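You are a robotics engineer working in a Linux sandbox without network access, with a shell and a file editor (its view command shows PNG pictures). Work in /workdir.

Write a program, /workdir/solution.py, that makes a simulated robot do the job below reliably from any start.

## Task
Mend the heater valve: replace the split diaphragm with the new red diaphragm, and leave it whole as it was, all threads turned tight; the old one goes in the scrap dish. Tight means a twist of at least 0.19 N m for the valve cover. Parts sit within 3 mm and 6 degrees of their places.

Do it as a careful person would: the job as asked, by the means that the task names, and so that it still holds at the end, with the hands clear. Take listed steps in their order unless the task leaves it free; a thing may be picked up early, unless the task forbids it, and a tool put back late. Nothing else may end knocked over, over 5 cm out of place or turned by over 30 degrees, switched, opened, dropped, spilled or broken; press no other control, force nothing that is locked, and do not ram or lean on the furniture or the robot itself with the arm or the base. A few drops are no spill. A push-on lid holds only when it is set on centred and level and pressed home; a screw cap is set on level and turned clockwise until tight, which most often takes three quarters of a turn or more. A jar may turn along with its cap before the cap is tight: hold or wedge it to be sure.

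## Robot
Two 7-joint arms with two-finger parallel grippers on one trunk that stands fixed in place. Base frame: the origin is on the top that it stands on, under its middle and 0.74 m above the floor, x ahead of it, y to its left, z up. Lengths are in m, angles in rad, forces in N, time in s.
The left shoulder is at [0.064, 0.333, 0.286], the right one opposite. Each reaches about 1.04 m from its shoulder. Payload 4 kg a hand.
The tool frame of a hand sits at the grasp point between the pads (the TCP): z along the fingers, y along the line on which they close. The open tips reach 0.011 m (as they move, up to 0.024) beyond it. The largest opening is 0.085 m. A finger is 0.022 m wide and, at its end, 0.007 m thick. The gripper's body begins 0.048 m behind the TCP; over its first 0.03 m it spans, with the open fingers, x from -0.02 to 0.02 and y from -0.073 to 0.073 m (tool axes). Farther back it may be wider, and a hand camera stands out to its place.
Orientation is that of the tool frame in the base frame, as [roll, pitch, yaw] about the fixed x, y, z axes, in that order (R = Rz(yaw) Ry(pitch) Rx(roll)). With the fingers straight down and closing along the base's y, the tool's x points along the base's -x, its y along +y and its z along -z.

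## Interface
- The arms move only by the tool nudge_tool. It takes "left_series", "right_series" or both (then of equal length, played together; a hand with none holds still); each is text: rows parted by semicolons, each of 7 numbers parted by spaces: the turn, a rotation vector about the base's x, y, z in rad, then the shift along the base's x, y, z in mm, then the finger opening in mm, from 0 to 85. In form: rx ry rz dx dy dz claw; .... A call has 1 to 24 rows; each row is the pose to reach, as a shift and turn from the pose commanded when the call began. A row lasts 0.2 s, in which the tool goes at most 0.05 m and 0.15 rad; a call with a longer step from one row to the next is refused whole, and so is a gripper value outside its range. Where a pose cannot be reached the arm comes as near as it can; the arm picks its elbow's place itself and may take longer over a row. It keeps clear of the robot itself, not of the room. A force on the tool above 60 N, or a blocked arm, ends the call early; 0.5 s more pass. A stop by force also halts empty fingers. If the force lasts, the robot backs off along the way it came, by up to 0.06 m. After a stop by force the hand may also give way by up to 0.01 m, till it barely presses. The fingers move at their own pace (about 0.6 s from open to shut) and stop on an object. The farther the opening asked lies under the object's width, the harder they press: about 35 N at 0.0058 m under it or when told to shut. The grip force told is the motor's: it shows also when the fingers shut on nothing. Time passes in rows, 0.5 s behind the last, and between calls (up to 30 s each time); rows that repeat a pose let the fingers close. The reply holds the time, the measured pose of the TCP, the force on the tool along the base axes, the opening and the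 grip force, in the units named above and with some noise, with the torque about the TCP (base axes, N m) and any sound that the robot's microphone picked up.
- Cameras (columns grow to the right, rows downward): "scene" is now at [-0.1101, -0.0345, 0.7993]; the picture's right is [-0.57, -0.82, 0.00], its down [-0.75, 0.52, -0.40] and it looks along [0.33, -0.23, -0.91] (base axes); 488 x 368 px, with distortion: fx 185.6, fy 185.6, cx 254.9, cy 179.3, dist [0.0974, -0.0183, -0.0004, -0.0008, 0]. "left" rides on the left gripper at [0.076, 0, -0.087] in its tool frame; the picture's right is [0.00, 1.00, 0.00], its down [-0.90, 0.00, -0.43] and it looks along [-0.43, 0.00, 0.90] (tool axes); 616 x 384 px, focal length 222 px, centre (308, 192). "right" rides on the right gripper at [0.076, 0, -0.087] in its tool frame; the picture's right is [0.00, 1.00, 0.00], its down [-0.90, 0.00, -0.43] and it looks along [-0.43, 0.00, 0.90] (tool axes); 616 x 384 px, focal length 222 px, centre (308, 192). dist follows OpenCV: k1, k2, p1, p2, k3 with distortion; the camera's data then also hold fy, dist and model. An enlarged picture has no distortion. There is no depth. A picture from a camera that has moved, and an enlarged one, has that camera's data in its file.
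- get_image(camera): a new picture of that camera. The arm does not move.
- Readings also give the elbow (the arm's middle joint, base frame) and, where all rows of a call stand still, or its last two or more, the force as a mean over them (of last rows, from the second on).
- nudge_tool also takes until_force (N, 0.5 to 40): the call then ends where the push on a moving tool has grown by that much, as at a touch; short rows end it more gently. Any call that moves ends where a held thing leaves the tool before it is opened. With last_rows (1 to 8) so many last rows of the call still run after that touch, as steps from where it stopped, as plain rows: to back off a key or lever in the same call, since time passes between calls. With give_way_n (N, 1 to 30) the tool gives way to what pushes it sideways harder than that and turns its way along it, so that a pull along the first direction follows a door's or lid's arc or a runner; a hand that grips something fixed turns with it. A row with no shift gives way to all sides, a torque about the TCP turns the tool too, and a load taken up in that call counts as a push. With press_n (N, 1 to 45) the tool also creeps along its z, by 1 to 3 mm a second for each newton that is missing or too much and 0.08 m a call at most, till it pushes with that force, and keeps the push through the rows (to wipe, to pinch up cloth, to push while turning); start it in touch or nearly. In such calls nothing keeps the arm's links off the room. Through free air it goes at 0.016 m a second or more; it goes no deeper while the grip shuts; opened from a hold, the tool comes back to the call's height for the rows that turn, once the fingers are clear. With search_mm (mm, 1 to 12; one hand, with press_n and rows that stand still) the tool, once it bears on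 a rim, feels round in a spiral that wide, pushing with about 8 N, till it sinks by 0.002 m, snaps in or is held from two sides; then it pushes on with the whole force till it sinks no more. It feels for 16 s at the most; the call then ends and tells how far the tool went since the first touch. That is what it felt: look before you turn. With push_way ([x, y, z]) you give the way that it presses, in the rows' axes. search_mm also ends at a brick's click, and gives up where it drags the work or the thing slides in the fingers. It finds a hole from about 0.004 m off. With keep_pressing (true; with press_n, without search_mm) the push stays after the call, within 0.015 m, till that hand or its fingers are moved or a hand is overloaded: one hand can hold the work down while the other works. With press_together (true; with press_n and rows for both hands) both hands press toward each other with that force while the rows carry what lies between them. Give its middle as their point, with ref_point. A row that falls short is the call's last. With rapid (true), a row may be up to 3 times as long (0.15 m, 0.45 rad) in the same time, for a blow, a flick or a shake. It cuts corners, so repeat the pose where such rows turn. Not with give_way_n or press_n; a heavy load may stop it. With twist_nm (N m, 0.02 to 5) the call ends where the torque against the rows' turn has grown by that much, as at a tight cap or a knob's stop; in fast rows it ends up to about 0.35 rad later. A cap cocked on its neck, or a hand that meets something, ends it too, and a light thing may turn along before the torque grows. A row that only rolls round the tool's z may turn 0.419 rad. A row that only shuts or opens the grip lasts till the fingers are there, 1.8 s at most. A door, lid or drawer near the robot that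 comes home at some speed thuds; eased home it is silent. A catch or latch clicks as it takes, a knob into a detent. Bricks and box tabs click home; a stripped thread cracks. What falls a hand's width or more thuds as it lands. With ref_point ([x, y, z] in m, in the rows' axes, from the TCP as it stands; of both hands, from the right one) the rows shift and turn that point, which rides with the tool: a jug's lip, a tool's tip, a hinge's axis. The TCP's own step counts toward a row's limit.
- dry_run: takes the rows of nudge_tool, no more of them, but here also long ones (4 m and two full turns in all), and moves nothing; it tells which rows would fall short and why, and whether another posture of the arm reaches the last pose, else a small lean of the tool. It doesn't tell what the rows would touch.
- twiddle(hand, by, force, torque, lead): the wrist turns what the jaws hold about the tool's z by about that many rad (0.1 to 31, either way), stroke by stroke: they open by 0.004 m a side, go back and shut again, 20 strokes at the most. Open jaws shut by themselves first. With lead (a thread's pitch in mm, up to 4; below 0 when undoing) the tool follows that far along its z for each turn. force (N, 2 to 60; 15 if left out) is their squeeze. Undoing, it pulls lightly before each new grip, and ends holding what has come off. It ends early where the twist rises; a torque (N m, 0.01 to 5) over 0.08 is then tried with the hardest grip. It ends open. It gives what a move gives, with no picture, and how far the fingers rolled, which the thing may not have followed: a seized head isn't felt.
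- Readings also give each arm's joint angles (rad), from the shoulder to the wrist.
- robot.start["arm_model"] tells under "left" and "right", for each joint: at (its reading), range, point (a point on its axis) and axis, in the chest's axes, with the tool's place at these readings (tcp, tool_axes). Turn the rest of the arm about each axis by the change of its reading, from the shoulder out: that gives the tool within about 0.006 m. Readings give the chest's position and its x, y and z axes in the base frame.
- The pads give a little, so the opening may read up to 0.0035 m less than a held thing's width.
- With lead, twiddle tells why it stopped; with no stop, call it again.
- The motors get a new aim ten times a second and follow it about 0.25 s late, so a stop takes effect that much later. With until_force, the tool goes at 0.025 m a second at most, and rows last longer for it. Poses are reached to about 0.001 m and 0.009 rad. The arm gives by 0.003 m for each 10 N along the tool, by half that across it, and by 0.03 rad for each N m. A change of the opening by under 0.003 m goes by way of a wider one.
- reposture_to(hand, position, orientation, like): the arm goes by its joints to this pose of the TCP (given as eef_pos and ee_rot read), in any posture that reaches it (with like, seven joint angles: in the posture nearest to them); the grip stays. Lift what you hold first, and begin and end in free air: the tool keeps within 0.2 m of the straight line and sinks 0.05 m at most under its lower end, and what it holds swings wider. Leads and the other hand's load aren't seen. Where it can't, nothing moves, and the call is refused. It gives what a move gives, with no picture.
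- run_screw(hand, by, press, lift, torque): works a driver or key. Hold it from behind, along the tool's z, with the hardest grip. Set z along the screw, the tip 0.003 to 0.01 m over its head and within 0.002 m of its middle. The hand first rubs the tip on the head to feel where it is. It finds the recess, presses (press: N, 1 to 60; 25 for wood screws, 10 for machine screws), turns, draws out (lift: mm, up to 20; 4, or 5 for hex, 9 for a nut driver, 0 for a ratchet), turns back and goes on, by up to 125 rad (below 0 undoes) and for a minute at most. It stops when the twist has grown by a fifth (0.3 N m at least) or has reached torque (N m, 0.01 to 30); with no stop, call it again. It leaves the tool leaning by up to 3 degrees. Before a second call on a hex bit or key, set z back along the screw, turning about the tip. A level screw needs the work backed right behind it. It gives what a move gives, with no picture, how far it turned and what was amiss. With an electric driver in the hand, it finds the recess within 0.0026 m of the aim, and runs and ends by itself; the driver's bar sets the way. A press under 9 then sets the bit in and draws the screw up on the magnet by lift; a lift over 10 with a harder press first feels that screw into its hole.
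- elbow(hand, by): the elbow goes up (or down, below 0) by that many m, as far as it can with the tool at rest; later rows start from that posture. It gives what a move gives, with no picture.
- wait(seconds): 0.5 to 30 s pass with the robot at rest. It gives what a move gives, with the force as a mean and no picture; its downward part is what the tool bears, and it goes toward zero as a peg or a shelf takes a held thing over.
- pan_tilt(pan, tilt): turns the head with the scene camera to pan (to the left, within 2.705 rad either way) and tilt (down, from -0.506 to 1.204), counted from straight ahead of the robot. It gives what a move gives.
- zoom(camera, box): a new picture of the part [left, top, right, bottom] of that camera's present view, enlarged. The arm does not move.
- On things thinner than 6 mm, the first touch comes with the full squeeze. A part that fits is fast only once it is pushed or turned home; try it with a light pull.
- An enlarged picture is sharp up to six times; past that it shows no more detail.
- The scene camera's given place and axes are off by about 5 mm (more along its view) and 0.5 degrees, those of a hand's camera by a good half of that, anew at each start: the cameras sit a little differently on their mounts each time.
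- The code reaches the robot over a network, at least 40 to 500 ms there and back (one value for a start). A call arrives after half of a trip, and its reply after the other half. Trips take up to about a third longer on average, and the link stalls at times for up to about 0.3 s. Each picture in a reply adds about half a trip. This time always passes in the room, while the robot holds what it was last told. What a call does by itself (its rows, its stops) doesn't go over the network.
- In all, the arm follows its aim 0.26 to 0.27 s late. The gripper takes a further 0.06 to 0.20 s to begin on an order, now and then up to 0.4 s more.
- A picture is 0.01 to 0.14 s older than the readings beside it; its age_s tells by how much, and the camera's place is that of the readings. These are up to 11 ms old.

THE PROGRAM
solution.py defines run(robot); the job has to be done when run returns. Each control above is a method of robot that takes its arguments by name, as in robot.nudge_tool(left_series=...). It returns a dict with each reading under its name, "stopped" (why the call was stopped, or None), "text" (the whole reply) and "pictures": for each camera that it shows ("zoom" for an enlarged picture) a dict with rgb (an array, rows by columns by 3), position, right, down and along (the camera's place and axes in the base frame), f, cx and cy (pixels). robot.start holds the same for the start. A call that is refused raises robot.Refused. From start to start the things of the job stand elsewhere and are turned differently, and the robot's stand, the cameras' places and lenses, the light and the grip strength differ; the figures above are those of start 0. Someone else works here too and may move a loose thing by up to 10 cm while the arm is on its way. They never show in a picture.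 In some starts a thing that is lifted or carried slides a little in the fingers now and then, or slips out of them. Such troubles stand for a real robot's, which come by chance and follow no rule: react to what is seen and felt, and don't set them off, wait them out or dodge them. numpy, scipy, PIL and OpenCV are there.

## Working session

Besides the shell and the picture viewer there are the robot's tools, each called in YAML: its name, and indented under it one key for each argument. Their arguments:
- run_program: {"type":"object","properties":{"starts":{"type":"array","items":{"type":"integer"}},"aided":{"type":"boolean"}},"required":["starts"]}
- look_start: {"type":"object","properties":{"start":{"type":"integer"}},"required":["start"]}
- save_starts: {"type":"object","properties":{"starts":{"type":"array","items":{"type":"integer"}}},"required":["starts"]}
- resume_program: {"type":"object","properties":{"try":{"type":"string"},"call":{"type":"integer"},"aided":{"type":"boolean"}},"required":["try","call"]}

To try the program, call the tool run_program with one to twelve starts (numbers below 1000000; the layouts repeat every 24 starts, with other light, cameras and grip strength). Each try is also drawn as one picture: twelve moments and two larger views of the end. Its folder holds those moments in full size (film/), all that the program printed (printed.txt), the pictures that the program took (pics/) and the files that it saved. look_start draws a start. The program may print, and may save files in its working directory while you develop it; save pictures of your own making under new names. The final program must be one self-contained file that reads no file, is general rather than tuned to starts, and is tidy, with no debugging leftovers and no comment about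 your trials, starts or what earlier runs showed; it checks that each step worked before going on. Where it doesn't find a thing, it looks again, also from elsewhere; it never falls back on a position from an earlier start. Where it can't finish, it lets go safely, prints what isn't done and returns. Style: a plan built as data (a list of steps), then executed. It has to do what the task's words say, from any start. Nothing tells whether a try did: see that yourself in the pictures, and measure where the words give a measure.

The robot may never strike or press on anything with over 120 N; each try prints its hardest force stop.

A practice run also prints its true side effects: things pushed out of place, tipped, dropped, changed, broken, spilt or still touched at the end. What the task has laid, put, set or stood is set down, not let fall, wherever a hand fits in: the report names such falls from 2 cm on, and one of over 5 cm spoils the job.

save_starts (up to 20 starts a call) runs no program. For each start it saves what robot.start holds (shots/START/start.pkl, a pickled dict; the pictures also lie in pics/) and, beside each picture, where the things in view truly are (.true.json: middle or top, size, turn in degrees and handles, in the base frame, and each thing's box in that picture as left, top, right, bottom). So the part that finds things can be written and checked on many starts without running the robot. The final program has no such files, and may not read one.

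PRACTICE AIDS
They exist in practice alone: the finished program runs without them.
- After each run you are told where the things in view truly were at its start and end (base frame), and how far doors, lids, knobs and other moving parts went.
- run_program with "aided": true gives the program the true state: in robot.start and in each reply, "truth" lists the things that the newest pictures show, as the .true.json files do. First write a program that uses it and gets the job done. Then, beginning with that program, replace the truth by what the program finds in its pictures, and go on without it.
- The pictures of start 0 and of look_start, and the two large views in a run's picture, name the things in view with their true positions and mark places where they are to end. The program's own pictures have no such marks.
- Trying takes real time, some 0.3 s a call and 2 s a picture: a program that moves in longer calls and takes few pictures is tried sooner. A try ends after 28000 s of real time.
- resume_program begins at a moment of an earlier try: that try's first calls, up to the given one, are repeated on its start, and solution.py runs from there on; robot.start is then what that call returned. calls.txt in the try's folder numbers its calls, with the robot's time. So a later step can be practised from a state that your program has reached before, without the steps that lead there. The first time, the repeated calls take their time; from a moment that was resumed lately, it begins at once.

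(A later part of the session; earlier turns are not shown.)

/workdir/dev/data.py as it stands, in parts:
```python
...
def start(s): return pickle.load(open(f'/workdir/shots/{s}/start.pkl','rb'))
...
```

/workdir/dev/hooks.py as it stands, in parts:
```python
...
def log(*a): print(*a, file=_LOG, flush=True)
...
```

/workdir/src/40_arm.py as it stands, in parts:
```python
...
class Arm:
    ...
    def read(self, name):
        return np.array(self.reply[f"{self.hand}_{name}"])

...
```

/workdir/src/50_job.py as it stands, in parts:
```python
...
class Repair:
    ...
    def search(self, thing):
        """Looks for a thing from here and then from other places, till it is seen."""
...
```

```bash
cd /workdir; sed -n 1,330p src/50_job.py
```

```text
# ---------------------------------------------------------------- the work

YAWS = np.linspace(0, TURN, 48, endpoint=False)
SPINS = (np.zeros((len(YAWS), 3)), turn_by(YAWS[:, None] * UP))
LEANS = (0.0, 0.17, -0.17, 0.35, -0.35, 0.52)
FLAT = TURN / 8
SURFACES = {"table": 0.0, "mat": 0.008}
PARK_RADIUS, PARK_HEIGHT = 0.35, 0.38
FALLEN = 0.7
ARM_GIVE = 0.00015
# The cover is tight from 0.19 N m on; the aim leaves room for the noise of the readings.
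TIGHT_AIM = 0.28


def grip_width(part):
    return 2 * part.posts[-1][0]


def clear_opening(part):
    return grip_width(part) + 0.022


def hover_height(part):
    """How far the hand rises from its grip to be well clear of the part."""
    return height_of(part) - part.bite + 0.03


def rest_height(part):
    """The height at which the part's foot comes to rest when it is set into the valve."""
    return part.seat + (THREAD_LENGTH if part is COVER else 0)


def hold_on(part, lean):
    """The hand's pose in the part's frame when it grips the part with this lean."""
    axes, low_side = hand_axes(0.0, lean), np.copysign(0.011, lean)
    corner = np.array([low_side * (1 - abs(lean) / 0.8), 0, part.bite])
    return corner - axes @ [low_side, 0, tip_reach(grip_width(part))], axes


def around(pose, hold):
    """The hand's poses with this hold on a part at this pose, one for each yaw."""
    return compose(pose, compose(SPINS, hold))


def level_at(point):
    return np.array(point, float), np.eye(3)


def apart(a, b):
    """The distance between points as seen from above."""
    return length((a - b)[..., :2])


def hull(part, pose, margin):
    """Points round the part, for a picture to take in."""
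    (_, radius, near, far, _), (top_radius, _, top) = part.edges[0], part.posts[-1]
    rings = [(radius + margin, np.nanmin([near, far])), (radius + margin, far), (top_radius, top + margin)]
    return pose[0] + np.vstack([r * ROUND[::8] + z * UP for r, z in rings]) @ pose[1].T


class Repair:
    """What is known of the things on the table, and the steps of the job."""

    def __init__(self, robot):
        self.room = Room()
        self.arms = [Arm(robot, hand, self.room) for hand in ("left", "right")]
        self.arm = None
        self.poses = {}
        self.fitted = [OLD, PIN, COVER]
        self.in_doubt = False
        self.surface = np.full(GRID.shape[:2], np.nan)

    # -- keeping track

    @property
    def valve(self):
        """What the valve looks like now."""
        looks = ((COVER, SHUT), (OLD, WORN), (NEW, MENDED))
        return next((look for part, look in looks if part in self.fitted), EMPTY)

    @property
    def centre(self):
        return self.poses["valve"][0] * [1, 1, 0]

    @property
    def valve_top(self):
        return max([RIM_HEIGHT] + [part.seat + height_of(part) for part in self.fitted])

    def seat_of(self, part):
        return level_at(self.centre + part.seat * UP)

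    def note(self, thing, pose):
        """Takes note of where a thing is, and renews the obstacles."""
        self.poses[thing.name] = pose
        things = self.room.things
        things["valve"] = [(*self.centre[:2], PLATE_RADIUS, 0, PLATE_HEIGHT), (*self.centre[:2], 0.04, 0, self.valve_top)]
        for part in (COVER, PIN, OLD, NEW, DISH):
            things.pop(part.name, None)
            if part in self.fitted:
                self.poses[part.name] = self.seat_of(part)
            elif part.name in self.poses and part is not self.arm.held:
                x, y, z = self.poses[part.name][0]
                things[part.name] = [(x, y, part.posts[0][0], 0, z + height_of(part))]

    def count_in(self, part):
        """Takes note that the part now sits in the valve, and so tells where that is."""
        if part not in self.fitted:
            self.fitted.append(part)
            place = self.poses[part.name][0] * [1, 1, 0]
            self.note(self.valve, level_at(place + (rest_height(part) - part.seat) * UP))

    def beside(self, part):
        """The names of the part and of what it lies in, which the fingers may come close to."""
        place = self.poses[part.name][0]
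        return [part.name] + [name for name in ("valve", DISH.name) if apart(self.poses[name][0], place) < 0.06]

    def look(self):
        view = self.arm.look()
        self.chart(view)
        return view

    def chart(self, view):
        """Renews the map of the bare, level places."""
        bare = np.full(self.surface.shape, np.nan)
        for shade, height in SURFACES.items():
            values, seen = view.shade_at(shade, GRID + height * UP)
            bare[values > 0.5] = height
        self.surface = np.where(seen > 0, bare, self.surface)

    # -- finding things

    def haunt(self, thing):
        """Where a thing is to be expected: a middle, and a reach round it."""
        return (self.poses[thing.name][0], 0.14) if thing.name in self.poses else (self.centre, 0.33)

    def spot(self, thing, views):
        """The likeliest pose of a thing in these views; None if they don't show it."""
        if thing is DISH:
            found = spot_dish(views)
        else:
            found = spot_part(views, thing, [0.0] if thing.seat is None else [0.004, thing.seat])
        if self.poses:
            middle, reach = self.haunt(thing)
            found = [(score - 2 * max(apart(place, middle) - reach, 0), place) for score, place in found]
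        found = [(score, place) for score, place in found
                 if score > 0.4 and self.room.distance(place, skip=self.room.things) > 0.015]
        return level_at(max(found, key=lambda peak: peak[0])[1]) if found else None

    def lookout(self, places, weights):
        """An easy, new pose high over the table whose camera sees most of the places, and which it sees."""
        arm = self.arm
        _, bearing = arm.bearing(weights @ places / weights.sum())
        radius, swing, height, roll = (grid.ravel() for grid in np.meshgrid(
            (0.24, 0.31, 0.38), (-0.6, -0.3, 0, 0.3, 0.6), (0.26, 0.35), (-2.2, -1.5, -0.7, 0, 0.7, 1.5, 2.2)))
        points, axes = arm.over(radius, bearing + swing, height), hand_axes(bearing + swing + roll, 0.0)
        seen = arm.sight(points, axes, places) & (length(places - points[:, None]) < 0.52)
        change = np.abs(roll - arm.roll)
        cost = arm.strain(points, axes) - seen @ weights / weights.sum() + 0.03 * np.abs(swing)
        best = np.argmin(cost + 0.01 * change + 0.2 * (change < 0.5))
        return (points[best], axes[best]), seen[best]

    def search(self, thing):
        """Looks for a thing from here and then from other places, till it is seen."""
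        middle, reach = self.haunt(thing)
        places = GRID[::8, ::8].reshape(-1, 3)
        places = places[(apart(places, middle) < reach) & (self.room.distance(places, self.room.things) > 0.03)]
        weights = np.ones(len(places))
        for _ in range(7):
            pose = self.spot(thing, [self.look()])
            if pose is not None:
                return self.note(thing, pose)
            goal, seen = self.lookout(places, weights)
            self.arm.travel(goal)
            weights[seen] *= 0.15
        raise Trouble(f"the {thing.name} is not to be seen")

    def viewpoint(self, goal, targets, rise):
        """A pose near the goal and at least by rise over it, from which the targets are in plain view."""
        arm = self.arm
        up, side, across = (grid.ravel() for grid in np.meshgrid(
            (0, 0.02, 0.05, 0.09, 0.14), (-0.11, -0.08, -0.06, -0.04, -0.02, 0, 0.025, 0.05), (-0.09, -0.05, 0, 0.05, 0.09)))
        yaw = yaw_and_lean(goal[1])[0]
        offsets = np.outer(up + rise, UP) + np.outer(side, heading(yaw)) + np.outer(across, heading(yaw + TURN / 4))
        points, axes = goal[0] + offsets, np.broadcast_to(goal[1], (len(offsets), 3, 3))
        cost = arm.strain(points, axes) - 2 * arm.sight(points, axes, targets).mean(1) + 3 * length(offsets)
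        return points[np.argmin(cost)], goal[1]

    def measure(self, part, slack):
        """Fits a part in a close picture of where it should be; gives its pose, or None, and the picture."""
        expected = self.poses[part.name]
        view = self.arm.zoom(hull(part, expected, 0.015))
        pose, quality = fit(part, [view], expected, slack)
        if quality < 0.7:
            guess = self.spot(part, [view])
            if guess is not None:
                pose, quality = max((pose, quality), fit(part, [view], guess, slack), key=lambda result: result[1])
        if part is SHUT:
            pose = pose[0], turn_by(flats_of(view, pose[0] + height_of(SHUT) * UP) * UP)
        return (pose if quality > 0.45 else None), view

    def approach(self, part, plan, slack, rise):
        """Goes to look at a part from near the pose that plan gives for working on it, till the part
        is found where it was expected; gives that pose."""
        for _ in range(5):
            expected = self.poses[part.name]
            self.arm.travel(self.viewpoint(plan(), hull(part, expected, 0.004), rise))
            pose, view = self.measure(part, slack)
            if pose is None:
                self.search(part)
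                continue
            if tilt_of(pose[1][:, 2]) > 0.05:
                pose = self.second_view(part, pose, view)
            self.note(part, pose)
            if length(pose[0] - expected[0]) < 0.012:
                return plan()
        raise Trouble(f"the {part.name} could not be measured")

    def second_view(self, part, pose, view):
        """Settles the tilt of a part with a picture from another side."""
        points, axes = around(level_at(pose[0] + 0.1 * UP), hold_on(part, 0.0))
        change = np.abs(wrap(YAWS - yaw_and_lean(self.arm.aim[1])[0]))
        best = np.argmin(self.arm.strain(points, axes) + np.abs(change - 1.6))
        self.arm.travel(self.viewpoint((points[best], axes[best]), hull(part, pose, 0.004), 0))
        views = [view, self.arm.zoom(hull(part, pose, 0.015))]
        fits = [fit(part, views, start, TUMBLING) for start in (pose, level_at(pose[0]))]
        better, quality = max(fits, key=lambda result: result[1])
        return better if quality > 0.45 else pose

    def circle(self, place, distance):
        """Takes the camera to three sides of a place in turn, looking down at it aslant from this distance."""
        arm = self.arm
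        swing, lean = (grid.ravel() for grid in np.meshgrid(np.linspace(-0.6, 0.6, 7), np.linspace(-0.2, 0.5, 8)))
        for roll in np.copysign(1.9, arm.roll) * np.array([1, 0, -1]):
            axes = hand_axes(arm.bearing(place)[1] + roll + swing, lean)
            points = place - axes @ (arm.camera[0] + distance * np.array([-0.3, 0, 0.95]))
            best = np.argmin(arm.strain(points, axes) + 0.3 * np.abs(swing) - 0.5 * lean)
            arm.travel((points[best], axes[best]), WIDE_OPEN)
            yield

    def survey(self, part):
        """Looks for a part that may have fallen, from afar and then from near; tells if it was found."""
        last = self.poses[part.name][0]
        views = [self.look() for _ in self.circle(last * [1, 1, 0], 0.32)]
        found = sorted(spot_part(views, part, [0.004, 0.02, part.seat], 0.12), key=lambda peak: -peak[0])
        places = [place for _, place in found if apart(place, last) < 0.3][:8]
        if not places:
            return False
        rough, _ = fit_solid(part, views, places)
        middle = rough[0] + 0.01 * rough[1][:, 2]
        views = [self.arm.zoom(middle + 0.06 * np.vstack([np.eye(3), -np.eye(3)])) for _ in self.circle(middle, 0.21)]
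        pose, score = fit_solid(part, views, [middle - 0.015 * UP])
        if score > 0.4:
            self.note(part, pose)
        return score > 0.4

    # -- choosing how to hold

    def costs(self, pose, hold, skip, opening):
        """The hand's poses round a part, and how hard each is to take and to rise from."""
        points, axes = around(pose, hold)
        strain = self.arm.strain(np.stack([points, points + 0.04 * UP, points + 0.08 * UP]), axes, skip, opening)
        return points, axes, strain.max(0)

    def easiest(self, part, pose, hold, skip):
        """The best of the hand's poses with this hold on the part, and its cost."""
        points, axes, cost = self.costs(pose, hold, skip, clear_opening(part))
        roll = self.arm.roll_at(points, axes)
        cost = cost + 0.02 * np.abs(roll - self.arm.roll) + 0.015 * np.abs(roll)
        best = np.argmin(cost)
        return (points[best], axes[best]), cost[best]

    def stroke(self, hold, way):
        """The best stroke with this hold on two flats of the cover: the hand's first pose, its cost, and the angle."""
        cover = raised(self.poses["valve"], COVER.seat)
        points, axes, strain = self.costs(cover, hold, ["valve"], clear_opening(COVER))
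        roll, steps = self.arm.roll_at(points, axes), round(FLAT / YAWS[1])
        choices = []
        for flats in (1, 2, 3, 4):
            worst = np.max([np.roll(strain + 0.01 * np.abs(roll), -way * k) for k in range(flats * steps + 1)], 0)
            best = steps * np.argmin(worst[::steps])
            choices.append(((points[best], axes[best]), worst[best] + 0.6 / flats, way * flats * FLAT))
        return min(choices, key=lambda choice: choice[1])

    def at_valve(self, part, hold):
        """The best pose of the hand that holds the part in its seat, and its cost."""
        return self.easiest(part, self.seat_of(part), hold, ["valve", part.name])

    def at_dish(self, part, hold):
        return self.easiest(part, self.poses[DISH.name], hold, [DISH.name, part.name])

    def choose_grip(self, part, onward):
        """The hand's pose on the part, with a lean that also suits the place that it goes on to."""
        choices = []
        for lean in LEANS:
            hold = hold_on(part, lean)
            pose, cost = self.easiest(part, self.poses[part.name], hold, self.beside(part))
            choices.append((cost + 0.4 * abs(lean) + (onward(part, hold)[1] if onward else 0), pose))
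        return min(choices, key=lambda choice: choice[0])[1]

    # -- taking

    def grip(self, part, width):
        self.arm.fingers(SHUT_TIGHT)
        if abs(self.arm.width - width) > 0.003:
            raise Trouble(f"the fingers did not get the {part.name}")

    def close_on(self, part, goal):
        """Sinks round the part with open fingers, sees that it is still there, and grips it.
        Gives the hand's pose for the grip as the part lies now."""
        arm, mark = self.arm, self.valve if part in self.fitted else part
        arm.travel(raised(goal, hover_height(part)), clear_opening(part))
        if arm.move(goal, step=0.005, until_force=8):
            raise Trouble(f"the fingers met something on the way to the {part.name}")
        expected = self.poses[mark.name]
        pose, quality = fit(mark, [arm.zoom(hull(mark, expected, 0.012))], expected, SLIDING)
        if quality < 0.4:
            raise Trouble(f"the {part.name} is not between the fingers")
        self.note(mark, pose)
        goal = goal[0] + pose[0] - expected[0], goal[1]
        arm.move(goal)
        self.grip(part, grip_width(part))
        return goal

    def take_up(self, part, in_hand):
        """Lifts the gripped part clear, gently at first."""
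        arm, start, in_valve = self.arm, self.arm.aim, "valve" in self.beside(part)
        if arm.move(raised(start, 0.012), step=0.002, until_force=9) or arm.force[2] < -5:
            arm.move(start, step=0.003)
            if part is COVER and in_valve:
```

```bash
cd /workdir; sed -n 331,900p src/50_job.py
```

```text
                self.count_in(COVER)
            raise Trouble(f"the {part.name} does not come away")
        arm.held, arm.in_hand, arm.held_width = part, in_hand, arm.width
        if part in self.fitted:
            self.fitted.remove(part)
        self.note(self.valve, level_at(self.centre))
        self.lift_clear(in_valve)

    def lift_clear(self, of_valve):
        arm = self.arm
        height = self.valve_top + arm.sag + 0.006 if of_valve else arm.carry_height
        arm.move(raised(arm.aim, max(height - arm.foot[2], 0)), step=0.012)

    def stand_up(self, part):
        """Grips a fallen part across its rim, swings it as near upright as the hand can, and sets it down."""
        arm, (foot, axes) = self.arm, self.poses[part.name]
        (radius, _, top), tilt = part.posts[0], tilt_of(axes[:, 2])
        opening, pad = min(2 * radius + 0.02, WIDE_OPEN), (tip_reach(2 * radius) - 0.008) * UP
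        leans, choices = np.arange(-1.1, 0.55, 0.1), []
        releases = [(0.014 * UP - hand @ pad, hand) for hand in hand_axes(0.0, leans)]
        place = level_at(self.free_place(part, hold_on(part, 0.0)))
        onward = np.array([self.costs(place, hold, [part.name], opening)[2].min() for hold in releases])
        for way in (1, -1):
            hands = hand_axes(np.arctan2(way * axes[1, 2], way * axes[0, 2]), leans)
            points = foot + top / 2 * axes[:, 2] - hands @ pad
            strain = arm.strain(np.stack([points, points + 0.04 * UP, points + 0.08 * UP]), hands, [part.name], opening)
            left = tilt + way * (leans - leans[:, None])
            cost = strain.max(0)[:, None] + onward + np.abs(left - 0.2)
            first, last = np.unravel_index(np.argmin(cost), cost.shape)
            choices.append((cost[first, last], (points[first], hands[first]), releases[last]))
        _, goal, release = min(choices, key=lambda choice: choice[0])
        arm.travel(raised(goal, 0.07), opening)
        if arm.move(goal, step=0.004, until_force=5):
            raise Trouble(f"the fingers met something on the way to the fallen {part.name}")
        self.grip(part, 2 * radius)
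        self.take_up(part, invert(release))
        self.put_down_by_touch()

    def find_again(self, part):
        """Finds a part that may have fallen, and stands it up if it has."""
        if part in self.fitted:
            self.fitted.remove(part)
        for _ in range(6):
            if not self.survey(part):
                self.search(part)
            elif tilt_of(self.poses[part.name][1][:, 2]) > FALLEN:
                self.stand_up(part)
            else:
                return
        raise Trouble(f"the {part.name} is not found standing")

    def pick_up(self, part, onward=None):
        """Takes the part from wherever it is, with a grip that suits the place that it goes on to."""
        if self.arm.held:
            return
        if part is COVER and part in self.fitted:
            return self.unscrew_cover()
        if self.in_doubt:
            self.find_again(part)
        mark, slack = (self.valve, SLIDING) if part in self.fitted else (part, TUMBLING)
        goal = self.approach(mark, lambda: self.choose_grip(part, onward), slack, hover_height(part))
        self.take_up(part, compose(invert(self.close_on(part, goal)), self.poses[part.name]))

    def check_hold(self):
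        """Sees how the part lies in the fingers.  If that can't be made out, the part is put down."""
        arm, part = self.arm, self.arm.held
        pose = compose(arm.pose, arm.in_hand)
        view = arm.zoom(np.vstack([hull(part, pose, 0.015), hull(part, raised(pose, -arm.sag), 0.008)]))
        best, quality = None, 0.45
        for swing, sunk in product((0.0, 0.25, -0.25), np.append(np.arange(0, arm.sag, 0.006), -0.006)):
            within = compose((np.zeros(3), turn_by([0, swing, 0])), compose(invert(arm.pose), raised(pose, -sunk)))
            found = fit(part, [view], arm.pose, SLIPPING, within)
            if found[1] > quality:
                best, quality = found
            if quality > 0.7:
                break
        if best is None:
            self.put_down_by_touch()
            raise Trouble(f"the {part.name} sat askew in the fingers")
        arm.in_hand = compose(invert(arm.pose), best)

    # -- putting

    def upright_over(self, point):
        """The hand's pose, near its present one, that holds the part upright with its foot at the point."""
        axes = tipped_to((self.arm.aim[1] @ self.arm.in_hand[1])[:, 2]).T @ self.arm.aim[1]
        return point - axes @ self.arm.in_hand[0], axes

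    def lower(self, depth, step, force=3):
        """Sinks till the held part touches, but no deeper than this; gives the height of its foot at the touch."""
        arm = self.arm
        if not arm.move(raised(arm.aim, depth - arm.foot[2]), step=step, until_force=force):
            raise Trouble(f"there is nothing under the {arm.held.name}")
        return arm.foot[2]

    def let_go(self):
        arm, part = self.arm, self.arm.held
        pose, arm.held = level_at(arm.foot), None
        self.note(part, pose)
        arm.fingers(arm.width + 0.022)
        arm.move(raised(arm.aim, hover_height(part)), step=0.01)

    def carry_to(self, floor, skip):
        arm = self.arm
        goal, _ = self.easiest(arm.held, level_at(floor), invert(arm.in_hand), skip)
        arm.travel(raised(goal, arm.carry_height + (0.012 if skip else -floor[2])))

    def set_down(self, floor, skip):
        """Sets the held part down with its foot at this point."""
        arm, part = self.arm, self.arm.held
        self.carry_to(floor, skip)
        self.check_hold()
        if arm.move(raised(self.upright_over(floor), 0.008), step=0.004, until_force=4) \
                or self.lower(floor[2] - 0.012, 0.001) > floor[2] + 0.004:
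            raise Trouble(f"the {part.name} met something before the place where it was to stand")
        self.let_go()

    def put_down_by_touch(self):
        self.carry_to(self.free_place(self.arm.held, invert(self.arm.in_hand)), ())
        self.lower(-0.015, 0.002)
        self.let_go()

    def free_place(self, part, hold):
        """A bare, level place near the valve, clear of all things, that the hand can get at with this hold."""
        self.look()
        bare = sum(ndimage.distance_transform_edt(self.surface == height) for height in SURFACES.values()) * CELL
        places = (GRID + np.nan_to_num(self.surface)[..., None] * UP)[::4, ::4]
        spare = bare[::4, ::4] - part.posts[0][0]
        places, spare = places[spare > 0.012], spare[spare > 0.012]
        gap = self.room.distance(places) - part.posts[0][0]
        cost = (length(places - self.centre) + 4 * np.maximum(0.03 - spare, 0)
                + 3 * np.maximum(0.06 - gap, 0) + np.where(gap < 0.03, np.inf, 0))
        best = np.argsort(cost)[:60]
        best = best[np.isfinite(cost[best])]
        if not len(best):
            raise Trouble(f"no free place for the {part.name} is seen")
        return places[min(best, key=lambda k: cost[k] + self.easiest(part, level_at(places[k]), hold, ())[1])]

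    def insert(self, part):
        """Lowers the held part into its place in the valve, feeling round if it catches."""
        arm = self.arm
        home = rest_height(part)
        rise = self.valve_top + arm.sag + 0.006 - part.seat
        goal = self.approach(self.valve, lambda: self.at_valve(part, invert(arm.in_hand))[0], SLIDING, rise)
        arm.travel(raised(goal, rise))
        self.check_hold()
        goal = self.upright_over(self.centre + (self.valve_top + 0.004) * UP)
        if arm.move(goal, step=0.004, until_force=4):
            raise Trouble(f"the {part.name} met the valve too early")
        arm.settle(goal[0])
        if all(self.lower(home - 0.008, 0.002 if part is COVER else 0.001, force) > home + 0.0008 for force in (3, 5)):
            arm.rest(press_n=6, search_mm=3, push_way=[0, 0, -1])
        if not -0.003 < arm.foot[2] - home < 0.0017:
            raise Trouble(f"the {part.name} does not go in")

    # -- turning the cover

    def screwed(self, pose, angle, press=0.0):
        """The hand's pose on the cover when that is turned by this angle, pressing down by about this force."""
        spin = turn_by(angle * UP)
        point, axes = self.centre + spin @ (pose[0] - self.centre), spin @ pose[1]
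        return point + angle / TURN * THREAD_PITCH * UP - press * ARM_GIVE * (UP + axes[:, 2] * axes[2, 2]), axes

    def turn(self, start, angle, pace, press=0.0, **options):
        """Turns the gripped cover from this pose of the hand; tells if it was stopped."""
        angles = np.linspace(0, angle, int(np.ceil(abs(angle) / pace)) + 1)
        return self.arm.play([self.screwed(start, share, press) for share in angles], **options)

    def regrip(self, start, angle):
        """Lets go of the cover after a stroke, turns the hand back and grips again; gives the hand's pose."""
        start = raised(start, angle / TURN * THREAD_PITCH)
        self.arm.fingers(clear_opening(COVER))
        angles = np.linspace(angle, 0, int(np.ceil(abs(angle) / ROW_TURN)) + 1)
        if self.arm.play([self.screwed(start, share) for share in angles]):
            raise Trouble("the hand met something as it turned back")
        self.grip(COVER, grip_width(COVER))
        return start

    def grip_cover(self, way):
        """Grips the cover on the valve for strokes this way round; gives the hand's pose and their angle."""
        def plan():
            strokes = [(self.stroke(hold_on(COVER, lean), way), lean) for lean in LEANS]
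            return min(strokes, key=lambda choice: choice[0][1] + 0.4 * abs(choice[1]))[0]

        self.approach(SHUT, lambda: plan()[0], FREE, hover_height(COVER))
        goal, _, angle = plan()
        return self.close_on(COVER, goal), angle

    def tighten(self):
        """Turns the gripped cover on in small steps, pressing the valve to the table, till it is tight."""
        arm, start, twists = self.arm, self.arm.pose, [0.0]
        while np.mean(twists[-2:]) < TIGHT_AIM:
            if len(twists) > 14:
                raise Trouble("the cover does not get tight")
            arm.play([self.screwed(start, -0.025 * len(twists), 8)] * 4)
            twists.append(abs(arm.twist_about(self.centre)))
        arm.fingers(clear_opening(COVER))
        arm.move(raised(arm.aim, hover_height(COVER)), step=0.01)

    # -- the steps

    def look_over_table(self):
        """Draws both hands back, finds the leaflet and the valve, and chooses the hand that works."""
        views = [arm.first_view for arm in self.arms]
        for arm in self.arms:
            arm.move(raised(arm.aim, max(PARK_HEIGHT - arm.aim[0][2], 0)))
        for arm in self.arms:
            for roll in np.copysign(1.5, arm.roll) * np.array([1, 0, -1]):
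                arm.travel((arm.over(PARK_RADIUS, arm.park_bearing, PARK_HEIGHT), hand_axes(arm.park_bearing + roll, 0.0)))
                views.append(arm.look())
        self.room.leaflet = find_leaflet(views)
        for view in views:
            view.screens.update(self.room.screens())
            self.chart(view)
        valve = self.spot(SHUT, views)
        if valve is None:
            raise Trouble("the valve is not to be seen")
        self.arm, idle = sorted(self.arms, key=lambda arm: arm.bearing(valve[0])[0])
        self.note(SHUT, valve)
        for thing in (NEW, DISH):
            pose = self.spot(thing, views)
            if pose is not None:
                self.note(thing, pose)
        self.make_way(idle)
        for thing in (NEW, DISH):
            if thing.name not in self.poses:
                self.search(thing)
                self.make_way(idle)

    def make_way(self, idle):
        """Swings the idle hand outward no farther than the work needs."""
        bearings = idle.bearing(idle.aim[0])[1] + np.sign(idle.shoulder[1]) * np.linspace(0, 1, 11)
        points = idle.over(PARK_RADIUS, bearings, PARK_HEIGHT)
        places = np.array([pose[0] for pose in self.poses.values()])
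        best = np.argmax(np.minimum(apart(points[:, None], places).min(1), 0.21))
        self.room.things.pop("idle hand", None)
        if best:
            idle.travel((points[best], turn_by((bearings[best] - bearings[0]) * UP) @ idle.aim[1]))
        camera = compose(idle.pose, idle.camera)[0]
        self.room.things["idle hand"] = [(*idle.pose[0][:2], 0.08, PARK_HEIGHT - 0.015, 0.8),
                                         (*camera[:2], 0.035, camera[2] - 0.03, camera[2] + 0.1)]

    def check_camera(self):
        """Finds how the hand's camera sits, from pictures of the valve from several sides."""
        arm, views = self.arm, []
        side = np.copysign(1, arm.roll)
        for roll, rise in ((1.6, 0.2), (1.6, 0.055), (0.0, 0.055), (-1.6, 0.055), (-0.8, 0.16)):
            yaw = arm.bearing(self.centre)[1] + side * roll
            grips = [compose((self.seat_of(COVER)[0], turn_by((yaw + more) * UP)), hold_on(COVER, lean))
                     for more in (0, -0.3, 0.3) for lean in (0.0, 0.2, 0.4)]
            grip = min(grips, key=lambda pose: arm.strain(*raised(pose, rise)))
            arm.travel(self.viewpoint(grip, hull(SHUT, self.poses["valve"], 0.01), rise))
            pose, view = self.measure(SHUT, FREE)
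            if pose is None:
                self.search(SHUT)
                raise Trouble("the valve was not where it had been seen")
            self.note(SHUT, level_at(pose[0] * [1, 1, 0]))
            views.append(view)
        mount, pose, error = calibrate(views, self.poses["valve"])
        if error > 0.0004:
            raise Trouble("the pictures of the valve do not agree")
        arm.mount[:] = mount
        self.note(SHUT, pose)

    def unscrew_cover(self):
        """Loosens the cover with the valve pressed to the table, and turns it till it lifts off."""
        arm = self.arm
        start, angle = self.grip_cover(1)
        in_hand = compose(invert(start), raised(self.poses["valve"], COVER.seat))
        for stroke in range(round(4 * TURN / angle)):
            if stroke:
                start = self.regrip(start, angle)
            if self.turn(start, angle, ROW_TURN) if stroke else self.turn(start, angle, ROW_TURN / 2, press=8):
                raise Trouble("the hand was stopped while it turned the cover")
            risen = compose(self.screwed(start, angle), in_hand)[0][2] - COVER.seat
            if stroke and risen > THREAD_LENGTH - 0.0008:
                if not arm.move(raised(arm.aim, 0.006), step=0.0005, until_force=5) and arm.force[2] > -5:
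                    return self.take_up(COVER, in_hand)
        raise Trouble("the cover does not come off")

    def put_aside(self, part):
        self.pick_up(part)
        self.set_down(self.free_place(part, invert(self.arm.in_hand)), ())

    def scrap(self, part):
        arm = self.arm
        self.pick_up(part, self.at_dish)
        for _ in range(4):
            dish = self.poses[DISH.name][0]
            goal, _ = self.at_dish(part, invert(arm.in_hand))
            arm.travel(self.viewpoint(goal, dish + 0.085 * ROUND[::6], arm.carry_height + 0.016))
            self.search(DISH)
            if apart(self.poses[DISH.name][0], dish) < 0.025:
                break
        self.set_down(self.poses[DISH.name][0] + DISH_FLOOR * UP, [DISH.name])
        self.search(DISH)
        if apart(self.poses[DISH.name][0], self.poses[part.name][0]) > 0.025:
            raise Trouble(f"the {part.name} is not in the dish")

    def fit_in(self, part):
        if part in self.fitted:
            return
        self.pick_up(part, self.at_valve)
        self.insert(part)
        self.let_go()
        pose, _ = self.measure(part, TUMBLING)
        if pose is None or apart(pose[0], self.centre) > 0.015 or abs(pose[0][2] - rest_height(part)) > 0.007 \
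                or tilt_of(pose[1][:, 2]) > 0.085:
            raise Trouble(f"the {part.name} does not sit right")
        self.note(part, pose)
        self.count_in(part)

    def screw_on_cover(self):
        arm = self.arm
        self.fit_in(COVER)
        start, angle = self.grip_cover(-1)
        for stroke in range(round(-4 * TURN / angle)):
            if stroke:
                start = self.regrip(start, angle)
            if self.turn(start, angle, ROW_TURN / 2, press=4, twist_nm=0.12):
                break
        self.tighten()
        self.approach(SHUT, lambda: raised(arm.aim, -hover_height(COVER)), FREE, hover_height(COVER))
        if self.poses["valve"][0][2] > 0.0015:
            self.unscrew_cover()
            raise Trouble("the cover got tight before it was down")

    def withdraw(self):
        self.arm.travel(raised(self.arm.aim, max(0.25 - self.arm.aim[0][2], 0)))

    # -- after trouble

    def recover(self):
        """Forgets what has slipped out, and gets the hand clear of the work."""
        arm = self.arm
        if arm is None:
            return
        self.in_doubt = not arm.held
        if arm.lost:
            self.note(arm.lost, level_at(arm.foot * [1, 1, 0]))
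            arm.lost = None
        if arm.held:
            self.lift_clear(apart(arm.foot, self.centre) < PLATE_RADIUS + 0.04)
        else:
            arm.fingers(max(arm.width, clear_opening(COVER)))
            arm.move(raised(arm.aim, max(0.17 - arm.aim[0][2], 0)), step=0.01)

    def give_up(self):
        """Sets down what the hand still holds, and takes the hand clear."""
        if self.arm is not None:
            if self.arm.held:
                self.put_down_by_touch()
            self.withdraw()


PLAN = [
    ("look over the table", Repair.look_over_table),
    ("check the hand's camera", Repair.check_camera),
    ("unscrew the cover", Repair.pick_up, COVER),
    ("put the cover aside", Repair.put_aside, COVER),
    ("put the push pin aside", Repair.put_aside, PIN),
    ("lay the split diaphragm in the scrap dish", Repair.scrap, OLD),
    ("fit the red diaphragm", Repair.fit_in, NEW),
    ("fit the push pin", Repair.fit_in, PIN),
    ("set the cover on", Repair.fit_in, COVER),
    ("screw the cover tight", Repair.screw_on_cover),
    ("take the hand clear", Repair.withdraw),
]
ATTEMPTS = 8


def carry_out(robot, repair, title, step, *arguments):
    """Tries a step, and after trouble again; tells whether it was done."""
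    for attempt in range(ATTEMPTS):
        try:
            if attempt:
                repair.recover()
            step(repair, *arguments)
            repair.in_doubt = False
            return True
        except (Trouble, robot.Refused) as trouble:
            print(f"{title}: {trouble}")
    return False


def run(robot):
    repair = Repair(robot)
    for index, entry in enumerate(PLAN):
        if not carry_out(robot, repair, *entry):
            carry_out(robot, repair, "get clear", Repair.recover)
            carry_out(robot, repair, "let go safely", Repair.give_up)
            print("Not done: " + "; ".join(title for title, *_ in PLAN[index:]))
            return
    print("The valve is mended.")
```

```bash
cd /workdir; cat dev/t_s.py dev/drop.py dev/hooks.py dev/vis.py dev/lg.sh dev/sum.sh dev/tr.sh dev/ed.py; ls runs | tail -30
```

```text
from vis import *
import time
def show(v,part,pose):
    im=v.rgb.astype(np.uint8).copy()
    for r,a,b in part.posts:
        for z in (a,b):
            for p in v.project(pose[0]+(r*ROUND+z*UP)[::2]@pose[1].T)[0]: cv2.circle(im,tuple(np.clip(p,-1e4,1e4).astype(int)),1,(0,255,255),-1)
    return masked(v,im)
def cases(run):
    E=load_run(run); L=open(f'/workdir/runs/{run}/log.txt').read().split('\n'); seen=[]; out=[]
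    for l in L:
        w=l.split()
        if len(w)>1 and w[1] in('zoom','get_image'): seen.append(int(w[0]))
        if w and w[0]=='solid':
            part=[p for p in(COVER,PIN,NEW,OLD) if p.name in l][0]; out.append((part,[e for e in E if e['n'] in seen[-3:]]))
    return out
if __name__=='__main__':
    ims=[]
    for part,es in cases('020_start55'):
        vs=[view_of(e) for e in es]; T=es[-1]['T'][part.name]; t=time.time()
        pose,s=fit_solid(part,vs,[np.array(T['centre'])*[1,1,0]+[0.005,-0.004,0.002]])
        print(part.name,s,pose[0],pose[1][:,2],np.degrees(tilt_of(pose[1][:,2])),T,time.time()-t)
        ims+=[show(v,part,pose) for v in vs]
    sheet(ims,3,scale=0.75)

# ======== development only: knock parts over on purpose to practise standing them up
def _tip(self, part):
    arm = self.arm
    if part.name not in _DONE:
        goal = self.approach(part, lambda: self.easiest(part, self.poses[part.name], hold_on(part, 0.55), self.beside(part))[0], TUMBLING, hover_height(part))
        self.take_up(part, compose(invert(self.close_on(part, goal)), self.poses[part.name]))
        floor = self.free_place(part, invert(arm.in_hand)); ih = arm.in_hand; arm.held = None
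        arm.move(raised(arm.aim, 0.08))
        axes = hand_axes(YAWS, -1.2); goal = floor + 0.07 * UP - axes @ ih[0]
        k = np.argmin(arm.strain(goal, axes) + arm.strain(goal - 0.035 * UP, axes) + 0.01 * np.abs(arm.roll_at(goal, axes)))
        arm.travel((goal[k], axes[k])); arm.move(raised(arm.aim, -0.06), step=0.003, until_force=3)
        _DONE.add(part.name)
        arm.lost = part; arm.fingers(WIDE_OPEN); arm.move(raised(arm.aim, 0.08))
        raise Trouble('DEV tipped ' + part.name)
    self.find_again(part)
_DONE = set()
_t3 = lambda p: ('tip ' + p.name, _step('tip ' + p.name, _tip), p)
PLAN = PLAN[:2] + [_t3(NEW)] + PLAN[2:4] + [_t3(COVER), PLAN[4], _t3(PIN)] + PLAN[5:]

# ======== development log (not part of the final program)
import json as _json, time as _time, traceback as _tb
np.set_printoptions(precision=4, suppress=True, linewidth=250)
_LOG = open('log.txt', 'w'); _T = {}; _N = [0]; _J = []; _TAG = ['']
def log(*a): print(*a, file=_LOG, flush=True)
def _mm(v): return np.round(np.asarray(v) * 1000, 1).tolist()
_TN = {'valve': 'heater valve'}
def _truth(part):
    t = _T.get(_TN.get(part.name, part.name))
    if not t: return ''
    c = np.array(t['centre']); c[2] -= t['size'][2] / 2 if t['tilt'] < 3 else height_of(part) / 2
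    return c, t['tilt']
class _Spy:
    def __init__(s, r): s.r = r; s.start = r.start; s.Refused = r.Refused; s.see(r.start)
    def see(s, r):
        for t in r.get('truth') or []: _T[t['name']] = t
    def __getattr__(s, n):
        def call(**k):
            _N[0] += 1; r = getattr(s.r, n)(**k); s.see(r)
            h = k.get('camera') or k.get('hand') or ('left' if 'left_series' in k else 'right')
            if n in ('zoom', 'get_image'):
                a = _J[0].arms[h != 'left']
                log(f'  {_N[0]} {n} {h}')
                open('views.jsonl', 'a').write(_json.dumps(dict(n=_N[0], tag=_TAG[0], valve=_J[0].poses['valve'][0].tolist() if 'valve' in _J[0].poses else None, in_hand=a.held and [x.tolist() for x in a.in_hand], tool=[x.tolist() for x in a.pose], hand=h, width=a.width, held=a.held and a.held.name, mount=a.mount.tolist(), truth=list(_T.values()), fitted=[p.name for p in _J[0].fitted])) + '\n')
            elif h + '_eef_pos' in r:
                R = Rotation.from_euler('xyz', r[h + '_ee_rot']).as_matrix(); y, l = yaw_and_lean(R)
                o = {x: v for x, v in k.items() if 'series' not in x}; rows = k.get(h + '_series', '').count(';') + 1
                log(f"  {_N[0]} {n[:5]} {h[0]} x{rows} {o or ''} t{r['time']} p{_mm(r[h+'_eef_pos'])} y{np.degrees(y):.0f} l{np.degrees(l):.1f} F{r[h+'_wrist_force']} M{r[h+'_moment']} {'foot'+str(_mm(compose((np.array(r[h+'_eef_pos']),R),_J[0].arm.in_hand)[0])) if _J and _J[0].arm and _J[0].arm.held else ''} w{r[h+'_grip_width']} g{r[h+'_gripper_force']} q{np.round(r[h+'_joint angles'],1).tolist()}",
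                    ('STOP ' + r['stopped'][:150]) if r['stopped'] else '', *['HEARD ' + x for x in r['text'].split('\n') if 'sound' in x.lower() or 'heard' in x.lower()])
            return r
        return call
_fit = fit
def fit(part, views, frame, slack, within=None, **k):
    pose, q = _fit(part, views, frame, slack, within, **k); t = _truth(part)
    log(f'    fit {part.name} {"hand" if within else ""} q{q:.2f} at{_mm(pose[0])} tilt{np.degrees(tilt_of(pose[1][:,2])):.1f}', f'err{_mm(pose[0]-t[0])} T{t[1]}' if t else '',
        f'inhand{_mm(compose(invert(frame),pose)[0])} a{np.degrees(yaw_and_lean(pose[1].T@frame[1])[1]):.1f}' if within else '')
    return pose, q
_fs = fit_solid
def fit_solid(part, views, places):
    t0 = _time.process_time(); pose, q = _fs(part, views, places); t = _T.get(part.name, {})
    log(f'    solid {part.name} n{len(places)} s{q:.2f} at{_mm(pose[0])} axis{pose[1][:,2].round(2)} tilt{np.degrees(tilt_of(pose[1][:,2])):.0f} mid{_mm(pose[0]+height_of(part)/2*pose[1][:,2])} T{t.get("centre")} {t.get("tilt")} {_time.process_time()-t0:.0f}s')
    return pose, q
_cal = calibrate
def calibrate(views, valve):
    r = _cal(views, valve); log('    calibrate', _mm(r[0]), _mm(r[1][0]), _mm(r[2])); return r
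def _wrap(name):
    f = getattr(Repair, name)
    def g(self, *a, **k):
        t0 = _time.process_time(); r = f(self, *a, **k)
        log(f'    {name}', getattr(a[0], 'name', a[0]) if a and not isinstance(a[0], np.ndarray) else '', '->', _mm(r[0]) if isinstance(r, tuple) else r, f'{_time.process_time()-t0:.1f}s'); return r
    setattr(Repair, name, g)
for _n in ('spot', 'free_place', 'lower'): _wrap(_n)
_tw = Arm.twist_about
def _t(self, p): r = _tw(self, p); log('    twist', round(r, 3)); return r
Arm.twist_about = _t
_init = Repair.__init__
def _i(self, robot): _J.append(self); _init(self, robot)
Repair.__init__ = _i
def _step(title, f):
    def g(self, *a):
        log('==', title)
        try: f(self, *a)
        except Exception as e: log('!!', repr(e), [x.name for x in _tb.extract_tb(e.__traceback__)][1:]); raise
    return g
PLAN = [(e[0], _step(e[0], e[1]), *e[2:]) for e in PLAN]
_run = run
def run(robot):
    _run(_Spy(robot)); log('cpu', _time.process_time(), 'calls', _N[0])
import sys; sys.path.insert(0,'/workdir/dev')
from data import *
exec(''.join(open(f'/workdir/src/{n}.py').read() for n in('00_head','10_parts','20_vision')))
CAM=(np.array([0.076,0,-0.087]),np.array([[0,1,0],[-0.9024,0,-0.4308],[-0.4308,0,0.9024]]).T)
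def mk(p,opening=0.085,mount=None):
    if isinstance(p,str): p=pic(p)
    cam=(np.array(p['position']),np.array([p['right'],p['down'],p['along']]).T)
    tool=compose(cam,invert(CAM)); v=View(p,np.zeros(6) if mount is None else mount,{'fingers':(tool,finger_boxes(opening))}); v.tool=tool
    return v
def draw(v,part,pose,im=None,reach=0.001):
    im=v.rgb.astype(np.uint8).copy() if im is None else im
    o=v.outline(part,pose,reach)
    for _,r,n,f,s in part.edges:
        for z in(n,f):
            if np.isfinite(z):
                for p in v.project(pose[0]+(r*ROUND+z*UP)[::2]@pose[1].T)[0]: cv2.circle(im,tuple(np.clip(p,-1e4,1e4).astype(int)),0,(0,0,255),-1)
    e=v.misfit(o,pose)
    for p,x in zip(o.pixels,e): cv2.circle(im,tuple(p.astype(int)),1,(0,255,0) if abs(x)<0.0004 else (255,0,255),-1)
    return im
def masked(v,im=None):
    im=v.rgb.astype(np.uint8).copy() if im is None else im
    H,W=im.shape[:2]; u,w=np.meshgrid(np.arange(W)+.5,np.arange(H)+.5); p,R=v.camera
    rays=np.stack([(u-v.centre[0])/v.focal,(w-v.centre[1])/v.focal,0*u+1],-1)@R.T
    m=hidden(p,p+rays,v.screens); c,_=cv2.findContours(m.astype(np.uint8),cv2.RETR_LIST,cv2.CHAIN_APPROX_NONE); cv2.drawContours(im,c,-1,(255,255,0),1); return im
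I3=np.eye(3)
def load_run(run):
    E=[json.loads(l) for l in open(f'/workdir/runs/{run}/views.jsonl')]
    F=sorted(f for f in glob.glob(f'/workdir/runs/{run}/pics/*.png') if not os.path.basename(f).startswith('000'))
    F.sort(key=lambda f:int(os.path.basename(f).split('_')[0]))
    assert len(E)==len(F),(len(E),len(F))
    for e,f in zip(E,F): e['file']=f; e['T']={t['name']:t for t in e['truth']}
    return E
def view_of(e,mount=None): return mk(e['file'],e['width'],np.array(e['mount']) if mount is None else mount)
#!/bin/bash
# lg.sh run from to : compact log
sed -n "${2:-1},${3:-\$}p" /workdir/runs/$1/log.txt | sed -E "s/ q\[.*\]//; s/; the commanded pose is now the measured one//; s/stopped in row/row/; s/ \((left|right) hand\)//; s/, /,/g; s/'//g; s/nudge //" | cut -c1-${W:-210}
#!/bin/bash
# sum.sh runprefix : troubles with the next fit, twists, cpu
for d in /workdir/runs/$1*; do echo "--- $(basename $d) $(tail -1 $d/log.txt | cut -c1-60)"; grep -A14 '^!!' $d/log.txt | grep -E '^!!|fit ' | awk '/^!!/{print; n=0; next} n++<2{print}' | sed -E "s/, /,/g; s/'//g" | cut -c1-150 | head -${2:-12}; echo "twist: $(grep '  twist' $d/log.txt | awk '{printf "%s ",$2}')"; done
#!/bin/bash
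# tr.sh run pattern before after : log around troubles
for n in $(grep -n "^!!.*$2" /workdir/runs/$1/log.txt | cut -d: -f1 | head -${5:-3}); do echo "--- $1"; /workdir/dev/lg.sh $1 $((n-$3)) $((n+$4)); done
def sub(path, old, new):
    path='/workdir/'+path
    s=open(path).read(); assert s.count(old)==1,(path,old[:70],s.count(old)); open(path,'w').write(s.replace(old,new))
def between(path, a, b, new):
    path='/workdir/'+path
    s=open(path).read(); assert s.count(a)==1,(path,a,s.count(a)); i=s.index(a); j=s.index(b,i+1) if b else len(s); open(path,'w').write(s[:i]+new+s[j:])
013_start31
013_start32
013_start33
013_start34
013_start35
014_start36
015_start36
016_start37
016_start38
017_start37
017_start38
017_start39
018_start48
018_start49
018_start50
018_start51
018_start52
018_start53
018_start54
018_start55
018_start56
018_start57
018_start58
018_start59
019_start50
019_start55
019_start58
020_start50
020_start55
020_start58
```

```bash
cd /workdir; cat > dev/qr.py <<'E'
import sys,re,glob,numpy as np
for d in sorted(glob.glob(f'/workdir/runs/{sys.argv[1]}*')):
    L=open(d+'/log.txt').read().split('\n'); Q={'l':[],'r':[]}
    for l in L:
        m=re.search(r'^  \d+ \w+ ([lr]) x.* q(\[.*?\])',l)
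        if m: Q[m[1]].append(eval(m[2]))
    h=max(Q,key=lambda k:len(Q[k])); q=np.array(Q[h])
    print(d.split('/')[-1],h,len(q),' '.join(f'[{a:.1f},{b:.1f}]' for a,b in zip(q.min(0),q.max(0))))
E
python dev/qr.py 018; python dev/qr.py 02; python - <<'E'
import pickle,glob
s=pickle.load(open(sorted(glob.glob('/workdir/shots/*/start.pkl'))[0],'rb'))
print(s['arm_model']['left'])
E
```

```text
018_start48 r 203 [-1.4,1.3] [-0.3,0.7] [-0.6,0.7] [1.1,2.5] [-0.7,0.7] [0.3,1.7] [-2.5,1.6]
018_start49 r 188 [-0.6,0.9] [0.0,0.9] [-0.8,0.4] [1.1,2.3] [-0.2,0.6] [0.4,1.7] [-2.4,1.7]
018_start50 r 170 [-0.6,1.0] [-0.1,0.8] [-1.2,0.7] [1.3,2.5] [-0.2,0.7] [0.4,1.6] [-2.5,1.6]
018_start51 r 184 [-0.6,0.6] [0.1,1.2] [-1.2,-0.2] [1.1,2.2] [0.0,1.1] [0.5,1.6] [-1.9,2.5]
018_start52 l 185 [-1.2,1.5] [-0.2,0.7] [-0.8,0.6] [1.3,2.5] [-0.7,0.6] [0.3,1.6] [-2.5,1.5]
018_start53 l 200 [-0.1,1.7] [0.0,0.8] [-0.3,1.3] [1.5,2.5] [-0.9,0.1] [0.5,1.5] [-2.6,1.8]
018_start54 l 182 [-0.5,1.2] [-0.2,0.6] [0.0,1.1] [1.2,2.5] [-0.9,0.2] [0.5,1.6] [-2.5,1.6]
018_start55 r 174 [-0.8,0.6] [-0.0,0.8] [-0.7,0.6] [1.1,2.5] [-0.3,0.4] [0.2,1.7] [-2.4,2.0]
018_start56 l 180 [-0.1,2.0] [-0.2,0.7] [-0.0,1.0] [1.3,2.5] [-0.9,0.2] [0.4,1.6] [-2.4,1.6]
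018_start57 r 124 [0.2,1.8] [-0.2,0.4] [-0.1,1.6] [1.5,2.4] [-0.6,0.3] [0.5,1.6] [-2.4,1.7]
018_start58 l 174 [-0.1,2.8] [-0.2,0.9] [-0.1,2.3] [1.1,2.5] [-1.1,0.1] [0.5,1.7] [-2.5,1.8]
018_start59 l 180 [-0.9,0.8] [-0.3,0.7] [-1.0,0.4] [1.2,2.5] [-0.4,0.6] [0.6,1.6] [-2.4,1.7]
020_start50 r 138 [-2.0,1.0] [-0.2,1.5] [-1.0,0.7] [1.3,2.5] [-1.0,0.7] [0.3,1.6] [-2.5,3.0]
020_start55 r 168 [-0.2,3.1] [-1.8,1.3] [-0.1,2.9] [1.1,2.5] [-0.5,1.2] [0.4,1.9] [-3.0,3.0]
020_start58 l 78 [-0.1,0.7] [-0.2,0.8] [-0.1,0.7] [1.1,2.4] [-0.3,0.0] [0.7,1.7] [-2.5,1.6]
{'at': [0.90199, 0.66619, 0.18884, 1.07163, -0.11781, 1.41354, 2.40733], 'range': [[-3.05433, 3.05433], [-2.19911, 2.19911], [-3.05433, 3.05433], [0.03491, 2.53073], [-3.05433, 3.05433], [-2.04204, 2.04204], [-3.05433, 3.05433]], 'point': [[0.06, 0.33, -0.1283], [0.0642, 0.3333, 0.0], [0.1498, 0.2353, 0.1654], [0.2261, 0.1287, 0.3301], [0.3746, -0.0139, 0.2967], [0.4522, -0.0841, 0.2801], [0.452, -0.0842, 0.1127]], 'axis': [[0.0, 0.0, -1.0], [0.7845, 0.6201, 0.0], [0.3832, -0.4848, 0.7862], [0.6791, 0.7249, 0.116], [0.7332, -0.6618, -0.1566], [0.67, 0.7423, 0.0], [0.0, 0.0, -1.0]], 'slides': [False, False, False, False, False, False, False], 'tcp': [0.452, -0.0842, -0.0294], 'tool_axes': [[-1.0, -0.0001, 0.0], [-0.0001, 1.0, 0.0], [0.0, 0.0, -1.0]]}
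```

```bash
cd /workdir; grep -nE '^==|^!!|solid' runs/020_start55/log.txt | cut -c1-220 | head -70
```

```text
1:== look over the table
19:== check the hand's camera
48:== tip red diaphragm
76:!! Trouble('DEV tipped red diaphragm') ['_tip']
79:== tip red diaphragm
89:    solid red diaphragm n5 s0.46 at[130.0, -375.0, 6.0] axis[-0.66 -0.34  0.67] tilt48 mid[124.0, -378.0, 12.0] T[0.139, -0.37, 0.009] 180 1s
99:    solid red diaphragm n1 s0.48 at[137.4, -376.6, 19.0] axis[0.32 0.53 0.78] tilt39 mid[140.3, -371.8, 26.0] T[0.139, -0.37, 0.009] 180 0s
100:== unscrew the cover
149:== put the cover aside
161:== tip valve cover
181:!! Trouble('DEV tipped valve cover') ['_tip']
184:== tip valve cover
192:    solid valve cover n8 s0.38 at[228.6, -451.4, 16.9] axis[0.02 0.69 0.73] tilt43 mid[229.2, -432.8, 36.5] T[0.218, -0.442, 0.027] 121 4s
200:    solid valve cover n1 s0.47 at[224.1, -458.8, 36.5] axis[ 0.26  0.85 -0.46] tilt117 mid[231.2, -435.9, 24.1] T[0.218, -0.442, 0.027] 121 0s
222:!! Trouble('the arm did not get there (None)') ['_tip', 'find_again', 'survey', 'circle', 'travel']
225:== tip valve cover
230:!! Trouble('the arm did not get there (None)') ['_tip', 'find_again', 'survey', 'circle', 'travel']
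233:== tip valve cover
238:!! Trouble('the arm did not get there (None)') ['_tip', 'find_again', 'survey', 'circle', 'travel']
241:== tip valve cover
246:!! Trouble('the arm did not get there (None)') ['_tip', 'find_again', 'survey', 'circle', 'travel']
249:== tip valve cover
255:!! Trouble('the arm did not get there (None)') ['_tip', 'find_again', 'survey', 'circle', 'travel']
258:== tip valve cover
264:!! Trouble('the arm did not get there (None)') ['_tip', 'find_again', 'survey', 'circle', 'travel']
267:== tip valve cover
273:!! Trouble('the arm did not get there (None)') ['_tip', 'find_again', 'survey', 'circle', 'travel']
```

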